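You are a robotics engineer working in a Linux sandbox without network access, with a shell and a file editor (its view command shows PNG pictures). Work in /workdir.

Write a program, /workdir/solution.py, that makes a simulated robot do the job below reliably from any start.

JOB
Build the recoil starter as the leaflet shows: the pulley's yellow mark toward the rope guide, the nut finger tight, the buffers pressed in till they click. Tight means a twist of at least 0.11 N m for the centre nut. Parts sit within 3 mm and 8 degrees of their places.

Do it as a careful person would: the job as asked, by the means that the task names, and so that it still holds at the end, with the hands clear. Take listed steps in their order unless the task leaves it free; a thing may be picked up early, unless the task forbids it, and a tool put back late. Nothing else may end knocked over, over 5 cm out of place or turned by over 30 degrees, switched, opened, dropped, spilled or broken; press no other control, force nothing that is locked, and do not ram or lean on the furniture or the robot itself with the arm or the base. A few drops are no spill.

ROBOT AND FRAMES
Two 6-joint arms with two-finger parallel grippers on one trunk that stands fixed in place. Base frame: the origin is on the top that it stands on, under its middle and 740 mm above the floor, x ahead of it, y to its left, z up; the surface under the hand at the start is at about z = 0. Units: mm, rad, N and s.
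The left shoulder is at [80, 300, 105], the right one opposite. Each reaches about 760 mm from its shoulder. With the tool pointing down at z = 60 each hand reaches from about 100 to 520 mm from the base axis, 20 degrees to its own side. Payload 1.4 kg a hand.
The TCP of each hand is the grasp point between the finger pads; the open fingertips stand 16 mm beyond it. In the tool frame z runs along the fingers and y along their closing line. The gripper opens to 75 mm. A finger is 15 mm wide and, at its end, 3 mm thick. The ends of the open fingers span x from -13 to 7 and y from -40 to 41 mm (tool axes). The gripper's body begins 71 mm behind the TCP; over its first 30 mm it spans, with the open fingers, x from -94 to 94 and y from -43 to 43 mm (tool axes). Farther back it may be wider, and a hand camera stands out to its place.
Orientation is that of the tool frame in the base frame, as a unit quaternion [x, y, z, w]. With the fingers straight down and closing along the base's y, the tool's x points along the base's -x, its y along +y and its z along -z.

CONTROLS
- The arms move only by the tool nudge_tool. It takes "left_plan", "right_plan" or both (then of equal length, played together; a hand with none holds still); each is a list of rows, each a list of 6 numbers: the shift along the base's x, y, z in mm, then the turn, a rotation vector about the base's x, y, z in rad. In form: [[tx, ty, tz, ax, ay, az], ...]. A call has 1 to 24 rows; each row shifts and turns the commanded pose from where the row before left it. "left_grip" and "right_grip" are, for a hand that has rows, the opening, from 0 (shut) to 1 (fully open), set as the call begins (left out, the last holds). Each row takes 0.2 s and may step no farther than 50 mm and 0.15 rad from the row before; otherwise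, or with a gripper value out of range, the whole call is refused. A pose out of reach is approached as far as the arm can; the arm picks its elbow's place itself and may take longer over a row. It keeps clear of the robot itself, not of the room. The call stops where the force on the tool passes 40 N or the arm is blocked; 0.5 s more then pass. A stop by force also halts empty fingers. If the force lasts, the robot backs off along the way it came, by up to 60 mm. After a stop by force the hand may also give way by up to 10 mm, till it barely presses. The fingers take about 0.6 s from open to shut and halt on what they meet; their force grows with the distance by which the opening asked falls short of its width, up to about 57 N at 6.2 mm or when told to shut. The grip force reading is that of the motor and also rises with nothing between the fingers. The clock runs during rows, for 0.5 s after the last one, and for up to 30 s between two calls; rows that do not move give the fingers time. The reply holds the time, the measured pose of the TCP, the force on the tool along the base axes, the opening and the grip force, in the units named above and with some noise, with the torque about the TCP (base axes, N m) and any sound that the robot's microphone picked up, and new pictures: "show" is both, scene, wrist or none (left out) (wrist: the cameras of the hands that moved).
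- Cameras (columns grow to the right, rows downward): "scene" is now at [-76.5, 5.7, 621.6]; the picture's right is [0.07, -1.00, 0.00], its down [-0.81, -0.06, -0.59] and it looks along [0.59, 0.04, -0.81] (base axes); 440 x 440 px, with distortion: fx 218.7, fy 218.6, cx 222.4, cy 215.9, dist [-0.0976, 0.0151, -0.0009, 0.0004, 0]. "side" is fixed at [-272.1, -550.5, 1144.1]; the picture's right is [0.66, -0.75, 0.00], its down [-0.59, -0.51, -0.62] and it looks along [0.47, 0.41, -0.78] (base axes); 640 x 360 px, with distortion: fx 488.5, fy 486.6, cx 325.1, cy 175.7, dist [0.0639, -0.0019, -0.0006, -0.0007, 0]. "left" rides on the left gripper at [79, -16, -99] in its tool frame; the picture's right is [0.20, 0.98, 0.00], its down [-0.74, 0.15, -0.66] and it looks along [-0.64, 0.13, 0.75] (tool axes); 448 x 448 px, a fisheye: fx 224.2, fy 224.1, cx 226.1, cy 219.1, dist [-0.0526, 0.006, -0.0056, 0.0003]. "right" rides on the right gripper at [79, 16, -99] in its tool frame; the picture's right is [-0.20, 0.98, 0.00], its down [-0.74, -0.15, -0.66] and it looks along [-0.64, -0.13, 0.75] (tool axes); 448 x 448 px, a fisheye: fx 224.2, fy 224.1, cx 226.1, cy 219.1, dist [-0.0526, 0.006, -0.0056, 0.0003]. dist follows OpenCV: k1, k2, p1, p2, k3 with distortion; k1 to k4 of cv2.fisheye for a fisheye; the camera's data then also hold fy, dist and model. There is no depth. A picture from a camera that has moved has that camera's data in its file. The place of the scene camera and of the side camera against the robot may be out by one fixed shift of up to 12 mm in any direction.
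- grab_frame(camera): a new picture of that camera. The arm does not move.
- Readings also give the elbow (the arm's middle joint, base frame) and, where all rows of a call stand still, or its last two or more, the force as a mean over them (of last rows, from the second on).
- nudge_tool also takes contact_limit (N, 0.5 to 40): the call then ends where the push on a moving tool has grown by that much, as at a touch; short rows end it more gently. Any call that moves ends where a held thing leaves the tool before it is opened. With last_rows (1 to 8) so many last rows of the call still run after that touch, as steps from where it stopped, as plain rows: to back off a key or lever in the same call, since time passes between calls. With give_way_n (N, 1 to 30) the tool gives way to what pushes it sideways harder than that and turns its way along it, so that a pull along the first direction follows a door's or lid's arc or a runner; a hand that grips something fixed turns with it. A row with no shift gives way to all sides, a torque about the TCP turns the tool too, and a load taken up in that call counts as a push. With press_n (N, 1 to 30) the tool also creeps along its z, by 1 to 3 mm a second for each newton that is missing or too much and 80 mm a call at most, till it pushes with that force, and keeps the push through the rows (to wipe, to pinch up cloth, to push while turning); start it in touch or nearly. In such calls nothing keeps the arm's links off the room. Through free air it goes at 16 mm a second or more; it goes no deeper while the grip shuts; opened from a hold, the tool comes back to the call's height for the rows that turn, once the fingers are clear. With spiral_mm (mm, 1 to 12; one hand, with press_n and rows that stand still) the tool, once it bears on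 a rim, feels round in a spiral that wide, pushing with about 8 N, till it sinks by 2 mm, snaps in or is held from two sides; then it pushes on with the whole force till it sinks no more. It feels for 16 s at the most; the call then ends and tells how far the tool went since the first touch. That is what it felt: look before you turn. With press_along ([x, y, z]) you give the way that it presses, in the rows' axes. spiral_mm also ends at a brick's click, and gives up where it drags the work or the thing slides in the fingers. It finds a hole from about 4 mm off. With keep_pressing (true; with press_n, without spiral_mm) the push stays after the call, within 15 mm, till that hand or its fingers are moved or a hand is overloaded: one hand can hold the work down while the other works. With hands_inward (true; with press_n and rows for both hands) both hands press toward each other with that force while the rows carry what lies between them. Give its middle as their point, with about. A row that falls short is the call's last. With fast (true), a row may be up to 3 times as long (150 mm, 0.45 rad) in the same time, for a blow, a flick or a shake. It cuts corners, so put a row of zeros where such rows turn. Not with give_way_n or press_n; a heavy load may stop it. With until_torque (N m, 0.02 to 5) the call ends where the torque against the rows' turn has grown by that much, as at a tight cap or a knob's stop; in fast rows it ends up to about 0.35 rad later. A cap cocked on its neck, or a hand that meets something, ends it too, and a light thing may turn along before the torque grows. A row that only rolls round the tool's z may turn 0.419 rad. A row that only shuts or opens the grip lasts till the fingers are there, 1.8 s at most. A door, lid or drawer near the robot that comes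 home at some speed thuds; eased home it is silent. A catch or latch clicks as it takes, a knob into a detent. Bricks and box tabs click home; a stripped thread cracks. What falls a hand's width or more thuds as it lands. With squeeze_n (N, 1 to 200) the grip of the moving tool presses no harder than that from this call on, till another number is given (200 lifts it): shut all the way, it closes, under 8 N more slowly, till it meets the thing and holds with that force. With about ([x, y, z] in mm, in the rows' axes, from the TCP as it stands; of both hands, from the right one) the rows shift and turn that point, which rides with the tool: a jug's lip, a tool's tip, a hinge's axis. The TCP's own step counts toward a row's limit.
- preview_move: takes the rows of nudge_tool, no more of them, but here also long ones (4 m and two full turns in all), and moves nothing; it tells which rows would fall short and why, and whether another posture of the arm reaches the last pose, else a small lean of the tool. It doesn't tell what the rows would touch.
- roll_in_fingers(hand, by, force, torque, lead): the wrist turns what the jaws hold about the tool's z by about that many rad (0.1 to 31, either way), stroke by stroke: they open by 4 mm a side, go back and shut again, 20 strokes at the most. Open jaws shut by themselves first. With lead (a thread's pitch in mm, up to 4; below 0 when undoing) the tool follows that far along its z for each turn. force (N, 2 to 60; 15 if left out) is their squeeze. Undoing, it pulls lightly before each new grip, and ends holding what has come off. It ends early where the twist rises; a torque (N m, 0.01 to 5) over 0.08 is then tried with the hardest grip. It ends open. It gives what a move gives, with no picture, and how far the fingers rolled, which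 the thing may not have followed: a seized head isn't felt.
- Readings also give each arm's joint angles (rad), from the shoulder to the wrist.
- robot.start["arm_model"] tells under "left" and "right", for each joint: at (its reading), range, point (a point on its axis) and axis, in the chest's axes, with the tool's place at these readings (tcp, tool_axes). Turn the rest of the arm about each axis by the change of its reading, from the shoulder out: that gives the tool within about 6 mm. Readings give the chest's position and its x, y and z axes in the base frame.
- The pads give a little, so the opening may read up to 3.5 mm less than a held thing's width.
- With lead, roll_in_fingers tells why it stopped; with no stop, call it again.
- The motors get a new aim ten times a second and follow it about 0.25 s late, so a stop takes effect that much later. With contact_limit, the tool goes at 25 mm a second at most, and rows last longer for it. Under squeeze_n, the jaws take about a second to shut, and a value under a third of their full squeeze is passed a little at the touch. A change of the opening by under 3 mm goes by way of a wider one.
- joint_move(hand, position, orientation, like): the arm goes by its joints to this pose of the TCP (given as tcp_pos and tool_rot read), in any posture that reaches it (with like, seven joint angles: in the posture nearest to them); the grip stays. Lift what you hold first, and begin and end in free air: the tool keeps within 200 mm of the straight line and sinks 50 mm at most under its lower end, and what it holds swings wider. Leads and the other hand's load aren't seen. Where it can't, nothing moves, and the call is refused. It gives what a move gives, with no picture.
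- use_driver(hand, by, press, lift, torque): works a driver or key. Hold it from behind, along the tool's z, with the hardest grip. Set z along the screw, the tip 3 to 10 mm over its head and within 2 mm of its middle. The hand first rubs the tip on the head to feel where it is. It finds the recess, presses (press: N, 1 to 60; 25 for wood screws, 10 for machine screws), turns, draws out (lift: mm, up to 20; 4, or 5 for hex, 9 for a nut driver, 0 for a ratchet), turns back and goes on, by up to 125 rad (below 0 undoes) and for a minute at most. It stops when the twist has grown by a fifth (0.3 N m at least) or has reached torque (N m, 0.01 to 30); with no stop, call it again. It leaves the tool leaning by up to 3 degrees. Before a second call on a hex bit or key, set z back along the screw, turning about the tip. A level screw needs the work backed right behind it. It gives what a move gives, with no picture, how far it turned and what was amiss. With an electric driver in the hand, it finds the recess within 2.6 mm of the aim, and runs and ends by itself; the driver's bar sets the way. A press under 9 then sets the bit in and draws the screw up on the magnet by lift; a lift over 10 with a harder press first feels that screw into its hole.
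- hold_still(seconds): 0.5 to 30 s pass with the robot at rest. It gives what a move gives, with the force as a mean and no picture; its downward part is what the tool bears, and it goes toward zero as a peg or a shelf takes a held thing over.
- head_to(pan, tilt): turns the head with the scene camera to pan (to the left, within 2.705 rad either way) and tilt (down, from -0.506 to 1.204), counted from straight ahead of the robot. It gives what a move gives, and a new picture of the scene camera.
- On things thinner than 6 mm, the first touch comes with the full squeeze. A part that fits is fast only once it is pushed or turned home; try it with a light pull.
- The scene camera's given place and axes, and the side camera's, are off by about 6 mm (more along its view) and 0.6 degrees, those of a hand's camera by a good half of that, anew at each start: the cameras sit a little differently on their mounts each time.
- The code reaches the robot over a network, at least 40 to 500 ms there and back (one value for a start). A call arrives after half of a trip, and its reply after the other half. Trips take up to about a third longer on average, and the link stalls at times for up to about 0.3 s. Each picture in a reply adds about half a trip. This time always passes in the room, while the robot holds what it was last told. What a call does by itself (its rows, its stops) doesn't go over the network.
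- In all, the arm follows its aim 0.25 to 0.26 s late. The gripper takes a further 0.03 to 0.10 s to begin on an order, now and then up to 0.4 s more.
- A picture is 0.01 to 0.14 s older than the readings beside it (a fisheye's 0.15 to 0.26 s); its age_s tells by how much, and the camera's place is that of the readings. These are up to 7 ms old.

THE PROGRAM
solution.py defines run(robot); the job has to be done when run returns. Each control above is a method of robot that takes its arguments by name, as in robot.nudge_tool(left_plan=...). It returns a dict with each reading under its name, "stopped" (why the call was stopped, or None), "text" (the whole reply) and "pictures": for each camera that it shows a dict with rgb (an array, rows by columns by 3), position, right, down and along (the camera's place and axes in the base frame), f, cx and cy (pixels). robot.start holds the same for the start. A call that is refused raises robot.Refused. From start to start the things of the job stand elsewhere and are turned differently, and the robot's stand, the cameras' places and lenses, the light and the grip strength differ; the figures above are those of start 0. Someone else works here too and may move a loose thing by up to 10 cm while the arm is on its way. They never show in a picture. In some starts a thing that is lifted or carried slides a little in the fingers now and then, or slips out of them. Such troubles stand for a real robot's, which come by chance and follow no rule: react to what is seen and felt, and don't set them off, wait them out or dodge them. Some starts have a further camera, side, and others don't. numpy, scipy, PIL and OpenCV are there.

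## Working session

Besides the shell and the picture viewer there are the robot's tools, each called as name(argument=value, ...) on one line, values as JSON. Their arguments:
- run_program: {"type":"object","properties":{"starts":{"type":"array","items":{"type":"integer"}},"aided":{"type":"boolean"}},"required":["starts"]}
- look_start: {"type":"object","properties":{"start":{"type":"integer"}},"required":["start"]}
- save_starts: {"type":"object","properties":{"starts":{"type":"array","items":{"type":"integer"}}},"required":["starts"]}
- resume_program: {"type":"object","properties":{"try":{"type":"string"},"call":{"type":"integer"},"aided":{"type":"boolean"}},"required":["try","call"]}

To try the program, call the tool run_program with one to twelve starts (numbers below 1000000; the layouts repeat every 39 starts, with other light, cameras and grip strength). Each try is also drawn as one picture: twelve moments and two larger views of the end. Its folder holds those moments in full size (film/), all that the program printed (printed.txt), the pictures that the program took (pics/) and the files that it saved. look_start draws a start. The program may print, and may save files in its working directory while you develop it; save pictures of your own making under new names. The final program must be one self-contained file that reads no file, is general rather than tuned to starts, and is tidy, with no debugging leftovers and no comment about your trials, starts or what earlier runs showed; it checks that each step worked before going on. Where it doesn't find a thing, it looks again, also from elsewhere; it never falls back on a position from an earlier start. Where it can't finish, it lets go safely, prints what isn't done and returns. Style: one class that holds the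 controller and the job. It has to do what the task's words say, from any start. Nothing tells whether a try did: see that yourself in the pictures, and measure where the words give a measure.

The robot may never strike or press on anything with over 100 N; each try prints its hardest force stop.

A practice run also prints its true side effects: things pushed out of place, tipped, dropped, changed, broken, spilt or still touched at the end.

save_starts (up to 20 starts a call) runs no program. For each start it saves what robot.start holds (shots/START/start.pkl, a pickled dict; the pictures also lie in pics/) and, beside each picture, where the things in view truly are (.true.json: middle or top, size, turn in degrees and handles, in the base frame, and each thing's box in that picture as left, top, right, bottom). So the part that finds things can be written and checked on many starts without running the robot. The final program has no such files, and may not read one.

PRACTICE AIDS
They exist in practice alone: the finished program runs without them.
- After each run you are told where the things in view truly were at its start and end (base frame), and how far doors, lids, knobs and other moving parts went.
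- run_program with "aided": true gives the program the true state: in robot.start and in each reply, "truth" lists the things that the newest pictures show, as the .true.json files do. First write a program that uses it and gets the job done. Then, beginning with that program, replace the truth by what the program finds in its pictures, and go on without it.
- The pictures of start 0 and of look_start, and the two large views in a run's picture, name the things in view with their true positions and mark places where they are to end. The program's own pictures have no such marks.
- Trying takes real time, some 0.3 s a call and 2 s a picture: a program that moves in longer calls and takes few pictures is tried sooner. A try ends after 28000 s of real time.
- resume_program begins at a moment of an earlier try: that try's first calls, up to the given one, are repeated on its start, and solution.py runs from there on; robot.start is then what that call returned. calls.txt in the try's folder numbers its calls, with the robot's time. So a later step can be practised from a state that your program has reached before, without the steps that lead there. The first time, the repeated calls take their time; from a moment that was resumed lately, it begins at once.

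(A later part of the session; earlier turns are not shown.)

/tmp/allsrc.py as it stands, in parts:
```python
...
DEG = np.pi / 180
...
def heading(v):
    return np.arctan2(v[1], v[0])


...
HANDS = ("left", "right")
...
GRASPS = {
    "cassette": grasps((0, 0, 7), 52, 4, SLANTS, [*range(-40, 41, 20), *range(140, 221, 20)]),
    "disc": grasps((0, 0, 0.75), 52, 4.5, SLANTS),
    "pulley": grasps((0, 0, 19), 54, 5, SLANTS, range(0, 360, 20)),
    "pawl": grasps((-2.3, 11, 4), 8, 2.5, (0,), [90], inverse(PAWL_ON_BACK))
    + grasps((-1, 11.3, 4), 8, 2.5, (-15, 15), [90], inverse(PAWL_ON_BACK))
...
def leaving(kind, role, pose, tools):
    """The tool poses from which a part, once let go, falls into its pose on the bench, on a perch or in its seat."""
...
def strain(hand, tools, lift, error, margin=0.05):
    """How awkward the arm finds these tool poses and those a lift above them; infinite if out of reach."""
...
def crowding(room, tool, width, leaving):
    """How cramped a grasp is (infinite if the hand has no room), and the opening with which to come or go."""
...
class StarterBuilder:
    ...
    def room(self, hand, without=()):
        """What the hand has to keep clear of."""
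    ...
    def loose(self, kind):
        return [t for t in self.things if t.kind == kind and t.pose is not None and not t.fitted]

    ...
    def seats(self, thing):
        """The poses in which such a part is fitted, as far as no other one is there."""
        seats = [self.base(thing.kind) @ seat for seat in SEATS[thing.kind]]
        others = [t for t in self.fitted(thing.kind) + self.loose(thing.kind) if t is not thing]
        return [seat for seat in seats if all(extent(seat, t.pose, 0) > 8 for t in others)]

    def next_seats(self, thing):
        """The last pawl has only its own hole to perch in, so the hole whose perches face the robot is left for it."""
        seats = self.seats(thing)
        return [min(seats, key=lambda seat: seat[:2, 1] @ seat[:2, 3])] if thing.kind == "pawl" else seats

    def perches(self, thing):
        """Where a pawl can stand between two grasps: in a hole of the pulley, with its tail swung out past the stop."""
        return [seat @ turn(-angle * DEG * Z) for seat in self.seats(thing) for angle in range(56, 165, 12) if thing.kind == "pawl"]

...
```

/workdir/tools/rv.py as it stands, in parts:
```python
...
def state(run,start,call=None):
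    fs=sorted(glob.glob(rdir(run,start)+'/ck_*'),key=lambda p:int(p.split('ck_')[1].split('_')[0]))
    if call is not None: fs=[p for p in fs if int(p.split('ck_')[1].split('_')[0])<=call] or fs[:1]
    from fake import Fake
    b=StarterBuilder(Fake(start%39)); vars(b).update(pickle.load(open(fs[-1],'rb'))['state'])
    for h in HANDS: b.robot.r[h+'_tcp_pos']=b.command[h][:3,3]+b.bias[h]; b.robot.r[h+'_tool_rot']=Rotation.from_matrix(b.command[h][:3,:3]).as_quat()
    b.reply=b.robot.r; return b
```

View /workdir/start0/pics/000_side.png

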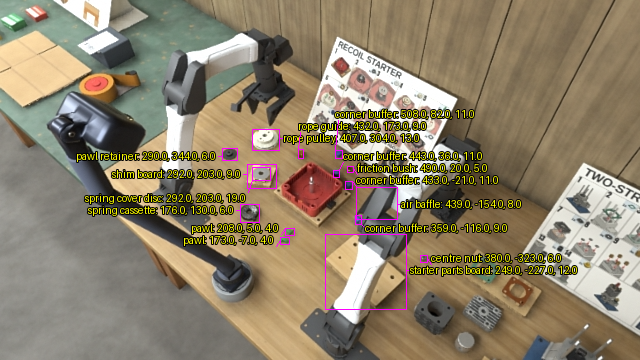

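run_program(starts=[0,2,4,5,7,8], aided=true)

```text
start 0: the program ran to its end; ended at 425 s after 187 calls; force stops 0; side effects: none; picture: runs/032_start0/film.png
truly, at the start (base frame, mm): spring cassette middle [176.0, 130.0, 6.0], turned -106.0 degrees; spring cover disc middle [292.0, 203.0, 19.0], turned -60.0 degrees; rope pulley middle [407.0, 304.0, 13.0], turned 180.0 degrees; pawl middle [208.0, 5.0, 4.0], turned -99.0 degrees; pawl middle [173.0, -7.0, 4.0], turned 96.0 degrees; friction bush middle [490.0, 20.0, 5.0], turned 124.0 degrees; pawl retainer middle [290.0, 344.0, 6.0], turned 61.0 degrees; rope guide middle [432.0, 173.0, 9.0], turned -143.0 degrees; air baffle middle [439.0, -154.0, 8.0], turned -81.0 degrees; centre nut middle [380.0, -323.0, 6.0], turned -130.0 degrees; corner buffer middle [443.0, 36.0, 11.0], turned 110.0 degrees; corner buffer middle [359.0, -116.0, 9.0], turned -29.0 degrees; corner buffer middle [508.0, 82.0, 11.0], turned 66.0 degrees; corner buffer middle [433.0, -21.0, 11.0], turned 104.0 degrees; shim board middle [292.0, 203.0, 9.0], turned -60.0 degrees; starter parts board middle [249.0, -227.0, 12.0], turned -95.0 degrees
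truly, at the end (base frame, mm): spring cassette middle [340.0, 36.0, 28.0], turned -91.0 degrees; spring cover disc middle [292.0, 203.0, 19.0], turned -60.0 degrees; rope pulley middle [407.0, 304.0, 13.0], turned 180.0 degrees; pawl middle [208.0, 5.0, 4.0], turned -99.0 degrees; pawl middle [173.0, -7.0, 4.0], turned 96.0 degrees; friction bush middle [490.0, 20.0, 5.0], turned 124.0 degrees; pawl retainer middle [290.0, 344.0, 6.0], turned 61.0 degrees; rope guide middle [432.0, 173.0, 9.0], turned -143.0 degrees; air baffle middle [439.0, -154.0, 8.0], turned -81.0 degrees; centre nut middle [380.0, -323.0, 6.0], turned -130.0 degrees; corner buffer middle [443.0, 36.0, 11.0], turned 110.0 degrees; corner buffer middle [359.0, -116.0, 9.0], turned -29.0 degrees; corner buffer middle [508.0, 82.0, 11.0], turned 66.0 degrees; corner buffer middle [433.0, -21.0, 11.0], turned 104.0 degrees; cylinder barrel middle [255.0, -428.0, 30.0], turned -90.0 degrees; new piston middle [250.0, -520.0, 18.0], turned -90.0 degrees
Not finished: the fingers have missed the cassette. Still to be fitted: cassette, disc, pulley, pawl, bush, retainer, nut, guide, baffle, buffer.

start 2: the program ran to its end; ended at 410 s after 194 calls; force stops 0; side effects: none; picture: runs/032_start2/film.png
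truly, at the start (base frame, mm): spring cassette middle [480.0, 109.0, 6.0], turned 142.0 degrees; spring cover disc middle [287.0, 204.0, 19.0], turned -67.0 degrees; rope pulley middle [291.0, 407.0, 13.0], turned 66.0 degrees; pawl middle [360.0, -116.0, 4.0], turned -68.0 degrees; pawl middle [138.0, -46.0, 4.0], turned -142.0 degrees; friction bush middle [365.0, -333.0, 5.0], turned 92.0 degrees; pawl retainer middle [136.0, 67.0, 6.0], turned 86.0 degrees; rope guide middle [161.0, 248.0, 9.0], turned -21.0 degrees; air baffle middle [456.0, -302.0, 8.0], turned -65.0 degrees; centre nut middle [229.0, 16.0, 6.0], turned 39.0 degrees; corner buffer middle [68.0, -87.0, 11.0], turned 71.0 degrees; corner buffer middle [200.0, -165.0, 11.0], turned 112.0 degrees; corner buffer middle [158.0, -232.0, 11.0], turned 125.0 degrees; corner buffer middle [500.0, -96.0, 11.0], turned 86.0 degrees; shim board middle [287.0, 204.0, 9.0], turned -67.0 degrees; base gasket middle [450.0, -460.0, 19.0], turned -90.0 degrees
truly, at the end (base frame, mm): spring cassette middle [340.0, 37.0, 28.0], turned -89.0 degrees; spring cover disc middle [287.0, 204.0, 19.0], turned -67.0 degrees; rope pulley middle [291.0, 407.0, 13.0], turned 66.0 degrees; pawl middle [360.0, -116.0, 4.0], turned -68.0 degrees; pawl middle [138.0, -46.0, 4.0], turned -142.0 degrees; friction bush middle [365.0, -333.0, 5.0], turned 92.0 degrees; pawl retainer middle [136.0, 67.0, 6.0], turned 86.0 degrees; rope guide middle [161.0, 248.0, 9.0], turned -21.0 degrees; air baffle middle [456.0, -302.0, 8.0], turned -65.0 degrees; centre nut middle [229.0, 16.0, 6.0], turned 39.0 degrees; corner buffer middle [68.0, -87.0, 11.0], turned 71.0 degrees; corner buffer middle [200.0, -165.0, 11.0], turned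 112.0 degrees; corner buffer middle [158.0, -232.0, 11.0], turned 125.0 degrees; corner buffer middle [500.0, -96.0, 11.0], turned 86.0 degrees; cylinder barrel middle [255.0, -428.0, 30.0], turned -90.0 degrees; new piston middle [250.0, -520.0, 18.0], turned -90.0 degrees
Not finished: the fingers have missed the cassette. Still to be fitted: cassette, disc, pulley, pawl, bush, retainer, nut, guide, baffle, buffer.

start 4: the program ran to its end; ended at 581 s after 269 calls; force stops 0; side effects: none; picture: runs/032_start4/film.png
truly, at the start (base frame, mm): spring cassette middle [530.0, 226.0, 6.0], turned 73.0 degrees; spring cover disc middle [244.0, 136.0, 19.0], turned -108.0 degrees; rope pulley middle [361.0, 249.0, 13.0], turned -88.0 degrees; pawl middle [483.0, -163.0, 4.0], turned 28.0 degrees; pawl middle [465.0, -288.0, 4.0], turned 23.0 degrees; friction bush middle [179.0, -310.0, 5.0], turned 16.0 degrees; pawl retainer middle [371.0, 123.0, 6.0], turned -74.0 degrees; rope guide middle [467.0, 177.0, 9.0], turned 138.0 degrees; air baffle middle [466.0, -388.0, 8.0], turned 2.0 degrees; centre nut middle [236.0, -21.0, 6.0], turned 163.0 degrees; corner buffer middle [220.0, 50.0, 11.0], turned 157.0 degrees; corner buffer middle [176.0, -383.0, 11.0], turned -76.0 degrees; corner buffer middle [218.0, -118.0, 11.0], turned 26.0 degrees; corner buffer middle [300.0, -165.0, 11.0], turned 68.0 degrees; starter parts board middle [275.0, -285.0, 12.0], turned -90.0 degrees; shim board middle [244.0, 136.0, 9.0], turned -108.0 degrees
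truly, at the end (base frame, mm): spring cassette middle [340.0, -63.0, 28.0], turned -89.0 degrees; spring cover disc middle [340.0, -60.0, 34.0], turned -138.0 degrees; rope pulley middle [340.0, -60.0, 48.0], turned -90.0 degrees; pawl middle [483.0, -163.0, 4.0], turned 28.0 degrees; pawl middle [465.0, -288.0, 4.0], turned 23.0 degrees; friction bush middle [179.0, -310.0, 5.0], turned 16.0 degrees; pawl retainer middle [371.0, 123.0, 6.0], turned -74.0 degrees; rope guide middle [467.0, 177.0, 9.0], turned 138.0 degrees; air baffle middle [284.0, 279.0, 8.0], turned 32.0 degrees; centre nut middle [236.0, -21.0, 6.0], turned 163.0 degrees; corner buffer middle [220.0, 50.0, 11.0], turned 157.0 degrees; corner buffer middle [176.0, -383.0, 11.0], turned -76.0 degrees; corner buffer middle [218.0, -118.0, 11.0], turned 26.0 degrees; corner buffer middle [300.0, -165.0, 11.0], turned 68.0 degrees; cylinder barrel middle [255.0, -528.0, 30.0], turned -90.0 degrees; starter parts board middle [275.0, -285.0, 12.0], turned -90.0 degrees
Not finished: there is no way to take the pawl. Still to be fitted: pawl, bush, retainer, nut, guide, baffle, buffer.

start 5: the program ran to its end; ended at 593 s after 272 calls; force stops 0; side effects: none; picture: runs/032_start5/film.png
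truly, at the start (base frame, mm): spring cassette middle [146.0, 133.0, 6.0], turned -23.0 degrees; spring cover disc middle [277.0, 97.0, 19.0], turned -90.0 degrees; rope pulley middle [390.0, 135.0, 13.0], turned -101.0 degrees; pawl middle [463.0, -152.0, 4.0], turned 61.0 degrees; pawl middle [443.0, -37.0, 4.0], turned -136.0 degrees; friction bush middle [210.0, -84.0, 5.0], turned -81.0 degrees; pawl retainer middle [144.0, -116.0, 6.0], turned -120.0 degrees; rope guide middle [437.0, 257.0, 9.0], turned 120.0 degrees; air baffle middle [442.0, -265.0, 8.0], turned -89.0 degrees; centre nut middle [166.0, -208.0, 6.0], turned -84.0 degrees; corner buffer middle [502.0, 60.0, 11.0], turned 83.0 degrees; corner buffer middle [198.0, 29.0, 11.0], turned 163.0 degrees; corner buffer middle [170.0, -12.0, 11.0], turned -89.0 degrees; corner buffer middle [28.0, -154.0, 11.0], turned 38.0 degrees; starter parts board middle [275.0, -285.0, 12.0], turned -90.0 degrees; shim board middle [277.0, 97.0, 9.0], turned -90.0 degrees
truly, at the end (base frame, mm): spring cassette middle [340.0, -63.0, 28.0], turned -90.0 degrees; spring cover disc middle [340.0, -60.0, 34.0], turned -105.0 degrees; rope pulley middle [340.0, -60.0, 48.0], turned -90.0 degrees; pawl middle [463.0, -152.0, 4.0], turned 61.0 degrees; pawl middle [443.0, -37.0, 4.0], turned -136.0 degrees; friction bush middle [210.0, -84.0, 5.0], turned -81.0 degrees; pawl retainer middle [144.0, -116.0, 6.0], turned -120.0 degrees; rope guide middle [437.0, 257.0, 9.0], turned 120.0 degrees; air baffle middle [464.0, -399.0, 8.0], turned -124.0 degrees; centre nut middle [166.0, -208.0, 6.0], turned -84.0 degrees; corner buffer middle [502.0, 60.0, 11.0], turned 83.0 degrees; corner buffer middle [198.0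, 29.0, 11.0], turned 163.0 degrees; corner buffer middle [170.0, -12.0, 11.0], turned -89.0 degrees; corner buffer middle [28.0, -154.0, 11.0], turned 38.0 degrees; cylinder barrel middle [255.0, -528.0, 30.0], turned -90.0 degrees; starter parts board middle [275.0, -285.0, 12.0], turned -90.0 degrees
Not finished: there is no way to take the pawl. Still to be fitted: pawl, bush, retainer, nut, guide, baffle, buffer.

start 7: the program ran to its end; ended at 808 s after 365 calls; force stops 0; side effects: none; picture: runs/032_start7/film.png
truly, at the start (base frame, mm): spring cassette middle [225.0, 172.0, 6.0], turned -132.0 degrees; spring cover disc middle [315.0, -7.0, 19.0], turned -76.0 degrees; rope pulley middle [340.0, 155.0, 13.0], turned 34.0 degrees; pawl middle [154.0, -194.0, 4.0], turned 69.0 degrees; pawl middle [119.0, -462.0, 4.0], turned 54.0 degrees; friction bush middle [135.0, -317.0, 5.0], turned -140.0 degrees; pawl retainer middle [444.0, 28.0, 6.0], turned 36.0 degrees; rope guide middle [377.0, -352.0, 9.0], turned 40.0 degrees; air baffle middle [465.0, -476.0, 8.0], turned 72.0 degrees; centre nut middle [343.0, -432.0, 6.0], turned -171.0 degrees; corner buffer middle [476.0, -103.0, 11.0], turned -4.0 degrees; corner buffer middle [381.0, -259.0, 11.0], turned 156.0 degrees; corner buffer middle [168.0, -59.0, 11.0], turned 29.0 degrees; corner buffer middle [479.0, -177.0, 11.0], turned 8.0 degrees; starter parts board middle [229.0, -383.0, 12.0], turned -83.0 degrees; starter leaflet middle [633.0, -119.0, 133.0], turned -87.0 degrees
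truly, at the end (base frame, mm): spring cassette middle [340.0, -163.0, 28.0], turned -90.0 degrees; spring cover disc middle [340.0, -160.0, 34.0], turned 110.0 degrees; rope pulley middle [340.0, -160.0, 48.0], turned -91.0 degrees; pawl middle [154.0, -194.0, 4.0], turned 69.0 degrees; pawl middle [359.0, -208.0, 31.0], turned -41.0 degrees; friction bush middle [135.0, -317.0, 5.0], turned -140.0 degrees; pawl retainer middle [444.0, 28.0, 6.0], turned 36.0 degrees; rope guide middle [377.0, -352.0, 9.0], turned 40.0 degrees; air baffle middle [465.0, -476.0, 8.0], turned 72.0 degrees; centre nut middle [343.0, -432.0, 6.0], turned -171.0 degrees; corner buffer middle [476.0, -103.0, 11.0], turned -4.0 degrees; corner buffer middle [83.0, -498.0, 10.0], turned -88.0 degrees; corner buffer middle [168.0, -59.0, 11.0], turned 29.0 degrees; corner buffer middle [479.0, -177.0, 11.0], turned 8.0 degrees; starter parts board middle [229.0, -383.0, 12.0], turned -83.0 degrees; cylinder barrel middle [255.0, -628.0, 30.0], turned -90.0 degrees
Not finished: there is no way to take the pawl. Still to be fitted: pawl, bush, retainer, nut, guide, baffle, buffer.

start 8: the program ran to its end; ended at 389 s after 191 calls; force stops 0; side effects: none; picture: runs/032_start8/film.png
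truly, at the start (base frame, mm): spring cassette middle [465.0, 283.0, 6.0], turned -158.0 degrees; spring cover disc middle [293.0, 204.0, 19.0], turned -62.0 degrees; rope pulley middle [395.0, 388.0, 13.0], turned 80.0 degrees; pawl middle [461.0, 78.0, 4.0], turned -119.0 degrees; pawl middle [372.0, -72.0, 4.0], turned -151.0 degrees; friction bush middle [160.0, 53.0, 5.0], turned -47.0 degrees; pawl retainer middle [49.0, 98.0, 6.0], turned -125.0 degrees; rope guide middle [183.0, 139.0, 9.0], turned 150.0 degrees; air baffle middle [426.0, -190.0, 8.0], turned -93.0 degrees; centre nut middle [425.0, -103.0, 6.0], turned 128.0 degrees; corner buffer middle [127.0, -20.0, 11.0], turned -163.0 degrees; corner buffer middle [177.0, 97.0, 11.0], turned -63.0 degrees; corner buffer middle [398.0, -306.0, 11.0], turned -6.0 degrees; corner buffer middle [155.0, -114.0, 11.0], turned 150.0 degrees; shim board middle [293.0, 204.0, 9.0], turned -62.0 degrees; base gasket middle [450.0, -460.0, 19.0], turned -90.0 degrees
truly, at the end (base frame, mm): spring cassette middle [340.0, 36.0, 28.0], turned -91.0 degrees; spring cover disc middle [293.0, 204.0, 19.0], turned -62.0 degrees; rope pulley middle [395.0, 388.0, 13.0], turned 80.0 degrees; pawl middle [461.0, 78.0, 4.0], turned -119.0 degrees; pawl middle [372.0, -72.0, 4.0], turned -151.0 degrees; friction bush middle [160.0, 53.0, 5.0], turned -47.0 degrees; pawl retainer middle [49.0, 98.0, 6.0], turned -125.0 degrees; rope guide middle [183.0, 139.0, 9.0], turned 150.0 degrees; air baffle middle [426.0, -190.0, 8.0], turned -93.0 degrees; centre nut middle [425.0, -103.0, 6.0], turned 128.0 degrees; corner buffer middle [127.0, -20.0, 11.0], turned -163.0 degrees; corner buffer middle [177.0, 97.0, 11.0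], turned -63.0 degrees; corner buffer middle [398.0, -306.0, 11.0], turned -6.0 degrees; corner buffer middle [155.0, -114.0, 11.0], turned 150.0 degrees; cylinder barrel middle [255.0, -428.0, 30.0], turned -90.0 degrees; new piston middle [250.0, -520.0, 18.0], turned -90.0 degrees
Not finished: the fingers have missed the cassette. Still to be fitted: cassette, disc, pulley, pawl, bush, retainer, nut, guide, baffle, buffer.
```

```bash
cd /workdir; W=190 ./lg 32 0 90| grep -v '] pulley\|lower\|CK' | head -40; W=190 ./lg 32 4 90| grep -v '] pulley\|lower\|CK' | head -70
```

```text
[c103] insert cassette 0.00 0.00 0.15
[c110] located cassette 0.38 [353.54 32.07 26.3 ] tilt 0.93 [([340,36,28],-91,0)]
[c110] misfit cassette [-0.36 -0.43 -1.71 -0.16 -0.92 4.14]
[c110] plan cassette 3.74 [('l',0,'b',27,[13,0,-4],64),('l',1,'s',27,[12,-2,-8],64)]
[c112] hover 0.38 120 [ 0.99 0.97 -0.03 -0. 0.01 0.44]
[c116] gripped 60.80 36.40 [-0.05 0.27 0.32 0.12 0.22 -0.19]
[c118] TROUBLE the fingers have missed the cassette
[c125] located cassette 0.33 [353.86 32.47 26.84] tilt 1.05 [([340,36,28],-91,0)]
[c125] misfit cassette [-0.08 0.01 -1.15 0.2 -1.03 4.86]
[c125] plan cassette 3.69 [('l',0,'b',27,[13,0,-3],64),('l',1,'s',27,[12,-2,-8],64)]
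[c127] hover 0.33 149 [-0.58 -0.37 -0.06 0.01 0.06 0.16]
[c131] gripped 59.70 36.40 [ 0.8 0.01 0.45 0.11 0.39 -0.06]
[c133] TROUBLE the fingers have missed the cassette
[c140] located cassette 0.34 [353.92 32.52 26.91] tilt 1.13 [([340,36,28],-91,0)]
[c140] misfit cassette [-0. 0.06 -1.08 0.22 -1.11 4.74]
[c140] plan cassette 3.69 [('l',0,'b',27,[13,0,-3],64),('l',1,'s',27,[12,-2,-8],64)]
[c142] hover 0.32 153 [-0.48 -0.14 -0.1 0.03 0.08 0.03]
[c146] gripped 60.60 35.90 [ 0.26 0.44 -0.4 -0.1 0.2 -0.02]
[c148] TROUBLE the fingers have missed the cassette
[c155] located cassette 0.35 [353.95 32.45 26.59] tilt 1.17 [([340,36,28],-91,0)]
[c155] misfit cassette [ 0.01 -0.01 -1.4 0.15 -1.16 5.02]
[c155] plan cassette 3.73 [('l',0,'b',27,[13,0,-3],64),('l',1,'s',27,[12,-2,-8],64)]
[c157] hover 0.34 136 [-1.38 0.08 -0.14 0. 0.15 -0.13]
[c163] gripped 59.70 34.20 [ 0.22 0.33 -0.03 0.15 0.56 0.05]
[c165] TROUBLE the fingers have missed the cassette
[c172] located cassette 0.32 [354.75 32.77 25.51] tilt 1.31 [([340,36,28],-91,0)]
[c172] misfit cassette [ 0.78 0.36 -2.45 0.78 -1.05 5.25]
[c172] plan cassette 4.02 [('r',0,'b',33,[13,1,6],64),('r',1,'s',33,[12,0,1],64)]
[c176] hover 0.46 109 [-0.66 0.76 0.08 0.02 -0.09 0.5 ]
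[c181] gripped 60.70 34.20 [-0.48 -0.58 -0.35 0.1 0.28 -0.27]
[c183] TROUBLE the fingers have missed the cassette
[c187] END [('cassette',False),('disc',False),('pulley',False),('pawl',False),('pawl',False),('bush',False),('retainer',False),('nut',False),('guide',False),('baffle',False),('buffer',False)
[c97] insert cassette 0.00 0.00 1.76
[c108] located cassette 0.44 [333.72 -63.56 26.4 ] tilt 1.05 [([340,-63,28],-89,0)]
[c108] misfit cassette [-0.65 0.32 -1.61 -0.18 -1.03 3.02]
[c115] located disc 0.67 [236.59 135.36 17.13] tilt 0.25 [([244,136,19],-108,0)]
[c115] misfit disc [-97.65 195.75 -17.12 -0.07 -0.24 -0.5 ]
[c115] plan disc 3.34 [('r',0,'b',2,[0,0,107],64),('r',1,'s',2,[0,0,103],64)]
[c121] hover 0.62 140 [-1.31 0.17 0.18 0.04 0.15 0.17]
[c126] gripped 49.80 31.70 [-0.11 0.06 -0.2 -0.2 -0.01 -0.24]
[c129] in hand 0.41 124 [-0.9 -0.35 -0.77 0.17 -0.8 -0.04] gap 49.80
[c153] insert disc 0.00 0.00 0.16
[c160] located disc 0.81 [334.74 -61.1 33.84] tilt 0.23 [([340,-60,34],-138,0)]
[c160] misfit disc [ 0.49 -0.71 -0.41 -0.18 0.14 0.21]
[c166] located pulley 0.49 [351.83 248.83 10.4 ] tilt 0.21 [([361,249,13],-88,0)]
[c166] misfit pulley [ 17.57 309.19 -36.25 -0.19 0.09 1.68]
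[c166] plan pulley 3.59 [('l',0,'b',49,[-5,-11,67],66),('l',1,'s',49,[5,-11,114],66)]
[c169] hover 0.55 286 [-0.54 0.04 -0.34 -0.25 -0.04 0.33]
[c174] gripped 52.30 30.80 [ 0.57 0.94 0.04 -0.38 0.24 0.01]
[c177] in hand 0.54 260 [-0.66 0.18 -0.58 0.29 0.02 -0.02] gap 52.30
[c190] insert pulley 0.00 0.00 -1.66
[c201] located pulley 0.61 [333.94 -60.66 46.27] tilt 0.24 [([340,-60,48],-90,0)]
[c201] misfit pulley [-0.26 -0.26 -0.38 0.07 -0.23 -0.09]
[c205] located pawl 0.65 [ 477.54 -161.7 5.85] tilt 91.02 [([483,-163,4],28,90),([465,-288,4],23,90)]
[c205] misfit pawl [ 148.55 -80.44 -52.44 -41.89 112.38 -116.29]
[c205] plan pawl inf []
[c205] TROUBLE there is no way to take the pawl
[c212] located pawl 0.69 [ 462.3 -287.49 3.7 ] tilt 90.31 [([483,-163,4],28,90),([465,-288,4],23,90)]
[c212] misfit pawl [ 133.54 -206.8 -54.46 -35.4 115.82 -119.57]
[c212] plan pawl inf []
[c217] located baffle 0.67 [ 463.6 -387.35 7.41] tilt 0.16 [([466,-388,8],2,0)]
[c217] plan baffle 3.86 [('r',0,'b',19,[29,23,35],16.1),('r',8,'b',19,[34,-13,-19],16.1)]
[c219] hover 0.64 351 [-0.62 -0.79 0.23 0.09 0.18 -0.05]
[c223] gripped 1.80 32.90 [ 0.9 0.59 -0.14 -0.19 0.18 -0.08]
[c238] located pawl 0.67 [ 461.77 -286.31 5.13] tilt 89.93 [([483,-163,4],28,90),([465,-288,4],23,90)]
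[c238] misfit pawl [ 133.01 -205.62 -53.04 -35.43 115.37 -119.95]
[c238] plan pawl inf []
[c238] TROUBLE there is no way to take the pawl
[c245] located pawl 0.63 [ 461.66 -286.61 5.06] tilt 90.04 [([483,-163,4],28,90),([465,-288,4],23,90)]
[c245] misfit pawl [ 132.87 -205.84 -53.12 -36.29 114.96 -119.5 ]
[c245] plan pawl inf []
[c245] TROUBLE there is no way to take the pawl
[c251] located pawl 0.65 [ 477.81 -161.54 5.11] tilt 90.56 [([483,-163,4],28,90),([465,-288,4],23,90)]
[c251] misfit pawl [ 148.75 -80.19 -53.06 -41.35 111.52 -116.05]
[c251] plan pawl inf []
[c251] TROUBLE there is no way to take the pawl
[c258] located pawl 0.68 [ 462.38 -287.09 2.84] tilt 90.35 [([483,-163,4],28,90),([465,-288,4],23,90)]
[c258] misfit pawl [ 133.57 -206.33 -55.31 -36.04 115.73 -119.61]
[c258] plan pawl inf []
[c258] TROUBLE there is no way to take the pawl
[c265] located pawl 0.67 [ 461.52 -286.32 4.58] tilt 90.10 [([483,-163,4],28,90),([465,-288,4],23,90)]
[c265] misfit pawl [ 132.7 -205.54 -53.59 -36.49 115.27 -119.82]
[c265] plan pawl inf []
[c265] TROUBLE there is no way to take the pawl
[c269] END [('pawl',False),('pawl',False),('bush',False),('retainer',False),('nut',False),('guide',False),('baffle',False),('buffer',False),('buffer',False),('buffer',False),('buffer',False)
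```

```bash
cd /workdir && cat tools/rv.py tools/fake.py | head -80; ls runs/032_start4 runs/032_start7; W=190 ./lg 32 7 190| grep -v '] pulley\|lower\|CK' | head -50
```

```text
from dev import *
from PIL import Image
def rdir(run,start): return '/workdir/runs/%03d_start%d'%(run,start)
def views(run,start,lo=0,hi=10**9):
    d=rdir(run,start); out=[]; f=open(d+'/views.pkl','rb')
    files=sorted([p for p in glob.glob(d+'/pics/*.png') if '_left' in p or '_right' in p],key=lambda p:int(os.path.basename(p).split('_')[0]))
    while True:
        try: out.append(SimpleNamespace(**pickle.load(f)))
        except EOFError: break
    files=files[len(files)-len(out):]; out=[v for v in out if lo<=v.call<=hi]
    for v in out:
        v.rgb=np.array(Image.open(files[v.n]).convert('RGB')); del v.png
        v.blockers=[(FINGER[s],v.tool@shift(y=s*v.gap/2)) for s in(-1,1)]
    return out
def state(run,start,call=None):
    fs=sorted(glob.glob(rdir(run,start)+'/ck_*'),key=lambda p:int(p.split('ck_')[1].split('_')[0]))
    if call is not None: fs=[p for p in fs if int(p.split('ck_')[1].split('_')[0])<=call] or fs[:1]
    from fake import Fake
    b=StarterBuilder(Fake(start%39)); vars(b).update(pickle.load(open(fs[-1],'rb'))['state'])
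    for h in HANDS: b.robot.r[h+'_tcp_pos']=b.command[h][:3,3]+b.bias[h]; b.robot.r[h+'_tool_rot']=Rotation.from_matrix(b.command[h][:3,:3]).as_quat()
    b.reply=b.robot.r; return b
from dev import *
class Fake:
    class Refused(Exception): pass
    def __init__(s,i): s.start=pickle.load(open(f'/workdir/shots/{i}/start.pkl','rb')); s.r=dict(s.start); s.n=0
    def nudge_tool(s,**k):
        for h in HANDS:
            T=shift(*s.r[h+'_tcp_pos']); T[:3,:3]=Rotation.from_quat(s.r[h+'_tool_rot']).as_matrix()
            for r in k.get(h+'_plan',[]): T=stepped(T,np.array(r)); s.n+=1; assert leeway(backward(h,T))>0
            s.r[h+'_tcp_pos']=T[:3,3].tolist(); s.r[h+'_tool_rot']=Rotation.from_matrix(T[:3,:3]).as_quat().tolist()
        s.r['stopped']=None; return s.r
runs/032_start4:
calls.txt
ck_100_231.4.pkl
ck_108_252.7.pkl
ck_156_340.4.pkl
ck_160_347.0.pkl
ck_193_412.8.pkl
ck_201_434.3.pkl
ck_207_451.4.pkl
ck_234_505.6.pkl
ck_240_520.7.pkl
ck_247_534.5.pkl
ck_253_545.5.pkl
ck_260_560.0.pkl
ck_69_153.8.pkl
film
film.png
log.txt
pics
printed.txt
raw.txt
solution.py
survey.pkl
views.pkl

runs/032_start7:
calls.txt
ck_138_306.5.pkl
ck_142_313.2.pkl
ck_179_380.1.pkl
ck_184_390.2.pkl
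ck_225_480.4.pkl
ck_230_490.7.pkl
ck_250_542.6.pkl
ck_282_607.6.pkl
ck_322_710.0.pkl
ck_329_727.9.pkl
ck_336_743.2.pkl
ck_343_758.8.pkl
ck_349_770.5.pkl
ck_356_785.6.pkl
ck_69_159.2.pkl
film
film.png
log.txt
pics
printed.txt
raw.txt
solution.py
survey.pkl
views.pkl
[c192] located pulley 0.58 [340.5 160.03 10.84] tilt 0.11 [([340,155,13],34,0)]
[c192] misfit pulley [ -2.14 314.86 -35.81 0.06 0.12 124.27]
[c192] plan pulley 4.05 [('r',0,'b',16,[23,7,16],66),('r',1,'s',16,[3,-24,-82],66)]
[c196] hover 0.57 276 [-0.94 0.76 -0.21 -0.33 0.16 -0.31]
[c202] gripped 52.30 32.40 [-0.27 -1.1 -1.63 0.38 0.25 0.3 ]
[c206] in hand 0.69 230 [-0.91 0.02 -0.08 0.23 0.42 1.7 ] gap 51.80
[c222] insert pulley 0.00 0.00 -1.15
[c230] located pulley 0.64 [ 342.55 -155.28 46.07] tilt 0.20 [([340,-160,48],-90,0)]
[c230] misfit pulley [-0.06 -0.47 -0.58 -0.15 -0.13 0.17]
[c235] located pawl 0.68 [ 123.47 -458.07 3.91] tilt 89.65 [([154,-194,4],69,90),([119,-462,4],54,90)]
[c235] misfit pawl [-215.33 -280.61 -54.21 -56.02 92.99 -100.66]
[c235] plan pawl 15.77 [('r',0,'b',0,[0,1,-46],20),('r',42,'b',0,[0,0,-97],20),('l',42,'b',1,[-13,-7,28],20),('l',10,'p',1,[72,35,-79],12),('r',10,'p',10,[0,0,-62],36.5),('r',1,'s',10,[0,0,-
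[c237] hover 0.64 95 [-0.37 1.4 -0.01 -0.01 -0. 1.37]
[c241] gripped 7.90 35.40 [-0.19 0.59 0.37 0.36 0.36 -0.15]
[c258] located pawl 0.61 [151.84 48.16 3.88] tilt 89.65 [([154,-194,4],69,90),([151,44,4],149,90)]
[c258] misfit pawl [-195.48 188.7 -54.22 23.36 107.67 103.94]
[c258] plan pawl 12.35 [('l',0,'b',1,[-14,-7,26],20),('l',10,'p',1,[72,35,-79],12),('r',10,'p',10,[0,0,-62],36.5),('r',1,'s',10,[0,0,-96],36.5)]
[c260] hover 0.69 89 [-0.96 1.59 -0.02 -0.02 0.03 0.85]
[c265] gripped 7.90 43.00 [-0.14 -0.91 0.28 -0.12 0.27 -0.39]
[c269] in hand 0.59 74 [-0.32 0.27 -0.16 -0.02 0.29 1.3 ] gap 8.20
[c271] in hand 0.59 56 [-0.06 0.26 -0.08 0.1 0.34 -0.35] gap 8.20
[c278] insert pawl 0.00 0.00 -1.43
[c289] located pawl 0.55 [ 362.12 -202.01 30.1 ] tilt 179.84 [([154,-194,4],69,90),([359,-208,31],-41,180)]
[c289] misfit pawl [ 26.72 -24.96 -28.68 -66.22 167.25 0.16]
[c289] plan pawl inf []
[c294] located buffer 0.73 [ 384.05 -254.11 9.52] tilt 0.09 [([476,-103,11],-4,0),([381,-259,11],156,0),([168,-59,11],29,0),([479,-177,11],8,0)]
[c294] plan buffer 3.87 [('r',0,'b',5,[-7,35,101],31),('r',58,'b',5,[-20,30,-54],31)]
[c296] hover 0.55 100 [-1.03 -0.14 0. 0. 0.02 0.07]
[c300] gripped 17.60 32.40 [-0.6 0.66 -0.59 0.17 -0.1 -0.11]
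[c312] plan pulley 3.39 [('r',0,'b',68,[0,0,89],66),('r',1,'s',68,[0,0,95],66)]
[c314] hover 0.55 278 [ 0.16 0. -0.15 -0.05 -0.01 0.01]
[c318] gripped 52.10 31.80 [ 0.5 0.22 0.65 -0.13 0.26 0.05]
[c327] located pawl 0.60 [ 368.42 -203.86 26.67] tilt 90.01 [([154,-194,4],69,90),([359,-208,31],-41,180)]
[c327] misfit pawl [ 20.94 -34.45 -31.51 -83.53 -35.74 23.51]
[c327] plan pawl inf []
[c327] TROUBLE there is no way to take the pawl
[c334] located pawl 0.53 [ 360.6 -205.81 30.89] tilt 0.09 [([154,-194,4],69,90),([359,-208,31],-41,180)]
[c334] misfit pawl [ 13.11 -36.54 -26.91 0.07 0.05 29.34]
[c334] plan pawl inf []
[c334] TROUBLE there is no way to take the pawl
[c341] located pawl 0.45 [ 361.62 -202.27 30.63] tilt 179.87 [([154,-194,4],69,90),([359,-208,31],-41,180)]
[c341] misfit pawl [ 23.98 -25.73 -28.17 71.57 -165.13 -0.19]
[c341] plan pawl inf []
[c341] TROUBLE there is no way to take the pawl
[c347] located pawl 0.55 [ 361.71 -203. 30.51] tilt 179.73 [([154,-194,4],69,90),([359,-208,31],-41,180)]
[c347] misfit pawl [ 23.95 -26.07 -28.26 -74.53 163.56 0.09]
[c347] plan pawl inf []
[c347] TROUBLE there is no way to take the pawl
[c354] located pawl 0.55 [ 369.25 -201.78 26.53] tilt 90.04 [([154,-194,4],69,90),([359,-208,31],-41,180)]
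[c354] misfit pawl [ 21.84 -32.54 -31.66 -83.1 -37.04 24.79]
```

```bash
cd /workdir && ./lg 32 7 265 | head -22; cat tools/hv.py; H=60 N=300 ./py tools/hv.py 32 7 269 271 285 289; ./rw 32 7 left 270 282
```

```text
[c265] gripped 7.90 43.00 [-0.14 -0.91 0.28 -0.12 0.27 -0.39]
[c269] pulley 0.56 [-0.24 -0.04 35. 0. 0. -0.42] sd 0.54 [([340,-160,48],-90,0)]
[c269] in hand 0.59 74 [-0.32 0.27 -0.16 -0.02 0.29 1.3 ] gap 8.20
[c271] pulley 0.45 [-0.37 0.15 35. 0. 0. -1.28] sd 1.02 [([340,-160,48],-90,0)]
[c271] in hand 0.59 56 [-0.06 0.26 -0.08 0.1 0.34 -0.35] gap 8.20
[c276] lower -1.22 [ 0.95 -1.02 3.47 -0.91 -0.29 0.09] [-0.2,-0.1,1.1] None
[c277] lower -2.30 [ 0.88 -1.07 2.62 -1.21 -0.42 0.11] [0.9,-0.7,1.2] None
[c278] lower -9.38 [ 2.15 -1.25 -1.43 -1.39 -0.59 0.16] [-1.2,-0.1,2.8] None
[c278] insert pawl 0.00 0.00 -1.43
[c282] CK cpu 73
[c286] pulley 0.65 [-0.98 0.06 35. 0. 0. -6.51] sd 0.41 [([340,-160,48],-96,0)]
[c289] pulley 0.55 [-0.66 -0.42 35. 0. 0. -6.36] sd 0.48 [([340,-160,48],-96,0)]
[c289] located pawl 0.55 [ 362.12 -202.01 30.1 ] tilt 179.84 [([154,-194,4],69,90),([359,-208,31],-41,180)]
[c289] misfit pawl [ 26.72 -24.96 -28.68 -66.22 167.25 0.16]
[c289] plan pawl inf []
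[c291] pulley 0.55 [-0.69 -0.48 35. 0. 0. -5.39] sd 0.75 [([340,-160,48],-96,0)]
[c294] pulley 0.63 [-0.61 -0.12 35. 0. 0. -6.42] sd 0.55 [([340,-160,48],-96,0)]
[c294] located buffer 0.73 [ 384.05 -254.11 9.52] tilt 0.09 [([476,-103,11],-4,0),([381,-259,11],156,0),([168,-59,11],29,0),([479,-177,11],8,0)]
[c294] plan buffer 3.87 [('r',0,'b',5,[-7,35,101],31),('r',58,'b',5,[-20,30,-54],31)]
[c296] pulley 0.41 [-0.61 -0.38 35. 0. 0. -6.63] sd 9.88 [([340,-160,48],-96,0)]
[c296] hover 0.55 100 [-1.03 -0.14 0. 0. 0.02 0.07]
[c300] gripped 17.60 32.40 [-0.6 0.66 -0.59 0.17 -0.1 -0.11]
# ./py tools/hv.py RUN START call...   crops round the fingertips
from rv import *
r,s=int(sys.argv[1]),int(sys.argv[2]); C=[int(c) for c in sys.argv[3:]]; half=float(os.environ.get('H',45)); n=int(os.environ.get('N',250))
ims=[]
for v in views(r,s,min(C),max(C)):
    if v.call in C or len(C)==2:
        c=pixels(v,carry(v.tool,[0,0,float(os.environ.get('Z',16))])); k=n/2/half
        im=cv2.warpAffine(v.rgb,np.array([[k,0,n/2-k*c[0]],[0,k,n/2-k*c[1]]]),(n,n),flags=cv2.INTER_CUBIC)
        im=np.ascontiguousarray((255*(im/255.)**0.75).astype(np.uint8)); cv2.putText(im,str(v.call),(3,14),0,0.5,(255,255,0)); ims.append(im)
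while len(ims)>5 and len(ims)%5: ims.append(0*ims[0])
Image.fromarray(np.vstack([np.hstack(ims[i:i+5]) for i in range(0,len(ims),5)])).save('v/a.png')
270 {'plan': ([-0.25,-2.3,-38.47,-0.02,0.01,-0.0],4)} tcp_pos: [320.4,-178.5,100.7] wrist_force: [-0.6,-0.3,0.2] torque: [0.04,0.04,0.04] finger_gap: 8.2 grip_force: 29.8 left joints allow a turn about the tool's z of: [0.698,-3.316]
271 grab_frame {'camera': 'left'} taken
272 {'plan': ([1.58,-1.87,-9.54,0.0,-0.01,-0.03],3)} tcp_pos: [320.1,-181.9,90.2] wrist_force: [0.4,-0.2,-0.3] torque: [0.02,0.01,0.04] finger_gap: 8.2 grip_force: 29.9 left joints allow a turn about the tool's z of: [0.698,-3.316]
273 {'plan': ([0.06,1.58,-4.02,0.0,0.0,0.0],2)} tcp_pos: [320.6,-180.6,86.4] wrist_force: [-0.1,0.1,1.0] torque: [-0.02,0.02,0.02] finger_gap: 8.2 grip_force: 30.1 left joints allow a turn about the tool's z of: [0.698,-3.316]
274 {'plan': ([-0.07,0.48,0.0,0.0,0.0,0.0],2)} tcp_pos: [320.6,-180.6,86.3] wrist_force: [-0.5,0.5,0.3] torque: [0.05,0.03,0.06] finger_gap: 8.2 grip_force: 29.7 left joints allow a turn about the tool's z of: [0.698,-3.316]
275 {'plan': ([-0.07,0.48,0.0,0.0,0.0,0.0],2)} tcp_pos: [320.2,-179.5,84.7] wrist_force: [-0.1,-0.5,0.2] torque: [0.04,0.02,0.0] finger_gap: 8.2 grip_force: 30.2 left joints allow a turn about the tool's z of: [0.698,-3.316]
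276 {'plan': ([-1.85,1.22,-9.75,0.0,0.0,0.0],4)} tcp_pos: [319.6,-179.5,81.3] wrist_force: [-0.2,-0.1,1.1] torque: [-0.01,0.02,0.0] finger_gap: 8.2 grip_force: 29.6 left joints allow a turn about the tool's z of: [0.698,-3.316]
277 {'plan': ([-0.11,0.18,-1.09,-0.0,0.0,0.0],2)} tcp_pos: [319.5,-179.5,80.4] wrist_force: [0.9,-0.7,1.2] torque: [0.04,0.03,-0.03] finger_gap: 8.2 grip_force: 29.9 left joints allow a turn about the tool's z of: [0.698,-3.316]
278 {'plan': ([-0.09,-0.08,-7.1,-0.0,0.0,0.0],3)} tcp_pos: [320.7,-179.7,76.3] wrist_force: [-1.2,-0.1,2.8] torque: [0.08,0.1,-0.01] finger_gap: 8.2 grip_force: 29.9 left joints allow a turn about the tool's z of: [0.698,-3.316]
279 {'plan': ([-1.02,0.73,8.98,0.0,-0.0,-0.0],3)} tcp_pos: [318.9,-179.6,77.1] wrist_force: [1.7,-1.3,0.5] torque: [-0.06,-0.02,-0.01] finger_gap: 8.2 grip_force: 29.6 left joints allow a turn about the tool's z of: [0.698,-3.316]
280 {'plan': ([0.0,0.0,0.0,0.0,0.0,0.0],3),'grip': 0.17333333333333334} tcp_pos: [319.9,-179.2,80.9] wrist_force: [0.3,-0.3,-0.4] mean force: [0.32,-0.64,0.25] torque: [-0.02,-0.03,0.03] finger_gap: 12.9 grip_force: 0.1 left joints allow a turn about the tool's z of: [0.698,-3.316]
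281 {'plan': ([-20.17,-9.04,3.96,0.0,0.0,0.0],6)} tcp_pos: [299.6,-184.5,77.0] wrist_force: [0.6,0.4,-0.3] torque: [-0.04,0.0,-0.03] finger_gap: 12.9 grip_force: 0.1 left joints allow a turn about the tool's z of: [0.698,-3.316]
282 {'plan': ([-14.56,12.78,24.66,0.0,0.0,0.0],2)} tcp_pos: [285.9,-173.2,102.1] wrist_force: [0.3,-1.0,-2.1] torque: [-0.05,-0.01,0.04] finger_gap: 12.9 grip_force: 0.0 left joints allow a turn about the tool's z of: [0.698,-3.316]
```

```bash
cd /workdir && cat > /tmp/a.py <<'E'
from rv import *
b=state(32,4,201); thing=b.loose('pawl')[0]; room=b.room(None,[thing])
print(b.housing[:3,3],heading(b.housing[:,0])/DEG,[(b.error[h][:6]/DEG) for h in HANDS])
for k,pose in enumerate(b.perches(thing)):
    out=[]
    for h in HANDS:
        for g in GRASPS['pawl'][:3]:
            t=leaving('pawl','perch',pose,(pose@g.pose)[None])[0]; s=strain(h,t,25,b.error[h]); c=crowding(room,t,8,1)[0]
            out.append('%s %4.1f %4.1f'%(h[0],s,c))
    print(k,int(heading(pose[:,1])/DEG),' | '.join(out))
E
./py /tmp/a.py
```

```text
[334.25 -60.39   0.  ] -89.46769240772534 [array([-0.98,  0.28,  0.41, -2.3 , -1.71,  4.39]), array([ 0.58,  0.33,  0.45,  0.89, -0.02, -1.34])]
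0 -55 l  inf  2.6 | l  inf  0.8 | l  inf  inf | r  0.6  2.6 | r  0.5  0.8 | r  inf  inf
1 -67 l  inf  inf | l  inf  1.0 | l  0.5  inf | r  inf  inf | r  0.6  1.0 | r  inf  inf
2 -79 l  inf  inf | l  inf  2.6 | l  0.5  inf | r  inf  inf | r  inf  2.6 | r  0.6  inf
3 -91 l  0.5  2.9 | l  inf  2.5 | l  0.4  2.8 | r  0.7  2.9 | r  inf  2.5 | r  inf  2.8
4 -103 l  0.4  2.5 | l  0.5  1.2 | l  0.4  inf | r  inf  2.5 | r  inf  1.2 | r  inf  inf
5 -115 l  0.4  2.7 | l  0.4  1.0 | l  0.4  inf | r  inf  2.7 | r  inf  1.0 | r  inf  inf
6 -127 l  0.4  inf | l  0.4  1.0 | l  0.4  inf | r  inf  inf | r  inf  1.0 | r  inf  inf
7 -139 l  0.4  inf | l  0.4  1.3 | l  0.4  inf | r  inf  inf | r  inf  1.3 | r  inf  inf
8 -151 l  0.4  inf | l  0.4  2.4 | l  0.4  inf | r  inf  inf | r  inf  2.4 | r  inf  inf
9 -163 l  0.4  inf | l  0.4  inf | l  0.5  inf | r  inf  inf | r  inf  inf | r  inf  inf
10 124 l  inf  2.6 | l  inf  0.8 | l  inf  inf | r  inf  2.6 | r  inf  0.8 | r  inf  inf
11 112 l  inf  inf | l  inf  1.0 | l  inf  inf | r  inf  inf | r  inf  1.0 | r  inf  inf
12 100 l  inf  inf | l  inf  2.6 | l  inf  inf | r  inf  inf | r  inf  2.6 | r  inf  inf
13 88 l  inf  2.9 | l  inf  2.5 | l  inf  2.8 | r  inf  2.9 | r  inf  2.5 | r  inf  2.8
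14 76 l  inf  2.5 | l  inf  1.2 | l  inf  inf | r  inf  2.5 | r  inf  1.2 | r  inf  inf
15 64 l  inf  2.7 | l  inf  1.0 | l  inf  inf | r  inf  2.7 | r  inf  1.0 | r  inf  inf
16 52 l  inf  inf | l  inf  1.0 | l  inf  inf | r  inf  inf | r  inf  1.0 | r  inf  inf
17 40 l  inf  inf | l  inf  1.3 | l  inf  inf | r  inf  inf | r  inf  1.3 | r  inf  inf
18 28 l  inf  inf | l  inf  2.4 | l  inf  inf | r  inf  inf | r  inf  2.4 | r  0.5  inf
19 16 l  inf  inf | l  inf  inf | l  inf  inf | r  0.6  inf | r  inf  inf | r  0.5  inf
```

View /workdir/v/a.png

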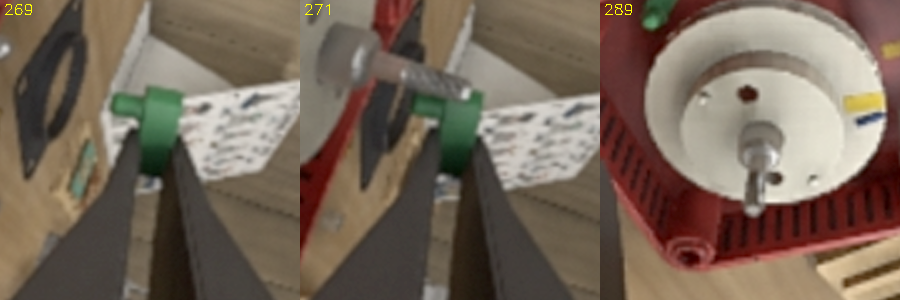

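```bash
cd /workdir && cat > /tmp/a.py <<'E'
from rv import *
b=state(32,4,201); thing=b.loose('pawl')[0]; room=b.room(None,[thing])
print([s[:3,3] for s in b.next_seats(thing)])
for k,pose in enumerate(b.seats(thing)+b.perches(thing)[:10]):
    out=[]
    for h in HANDS:
        for j,g in enumerate(GRASPS['pawl']):
            t=pose@g.pose; s=strain(h,t,25,b.error[h]); c=crowding(room,t,g.width,k<2)[0]
            if np.isfinite(s+c) or k<2 and np.isfinite(c): out.append('%s%d %.1f %.1f'%(h[0],j,s,c))
    print(k,int(heading(pose[:,1])/DEG),' | '.join(out))
E
./py /tmp/a.py
```

```text
[array([334.11, -42.39,  58.3 ])]
0 0 l3 inf 0.2 | l4 inf 0.1 | l5 inf 0.1 | l6 inf 0.1 | l7 0.1 0.2 | l8 inf 0.2 | l9 inf 0.1 | l10 inf 0.1 | l11 inf 0.1 | l12 inf 0.1 | l13 inf 0.1 | l14 inf 0.1 | l15 inf 0.1 | l16 inf 0.1 | l17 inf 0.1 | l18 inf 0.1 | r3 0.1 0.2 | r4 0.1 0.1 | r5 0.1 0.1 | r6 0.3 0.1 | r7 inf 0.2 | r8 0.6 0.2 | r9 0.2 0.1 | r10 0.1 0.1 | r11 0.1 0.1 | r12 0.1 0.1 | r13 0.1 0.1 | r14 0.1 0.1 | r15 0.3 0.1 | r16 0.2 0.1 | r17 0.1 0.1 | r18 0.1 0.1
1 -179 l3 inf 0.2 | l4 inf 0.1 | l5 inf 0.1 | l6 inf 0.1 | l7 inf 0.2 | l8 inf 0.2 | l9 inf 0.1 | l10 inf 0.1 | l11 0.1 0.1 | l12 0.1 0.1 | l13 inf 0.1 | l14 inf 0.1 | l15 inf 0.1 | l16 inf 0.1 | l17 inf 0.1 | l18 0.1 0.1 | r3 1.6 0.2 | r4 0.3 0.1 | r5 0.1 0.1 | r6 0.1 0.1 | r7 0.1 0.2 | r8 0.1 0.2 | r9 0.1 0.1 | r10 0.2 0.1 | r11 inf 0.1 | r12 inf 0.1 | r13 0.3 0.1 | r14 0.1 0.1 | r15 0.1 0.1 | r16 0.1 0.1 | r17 0.2 0.1 | r18 inf 0.1
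2 -55 
3 -67 
4 -79 
5 -91 
6 -103 
7 -115 
8 -127 
9 -139 
10 -151 r8 0.2 0.5 | r9 0.1 0.6 | r10 0.1 0.7 | r11 0.1 2.1
11 -163 r7 0.1 0.5 | r8 0.1 0.5 | r9 0.1 0.5 | r10 0.1 0.5 | r11 0.1 0.3 | r16 0.1 1.0 | r17 0.1 1.1
```

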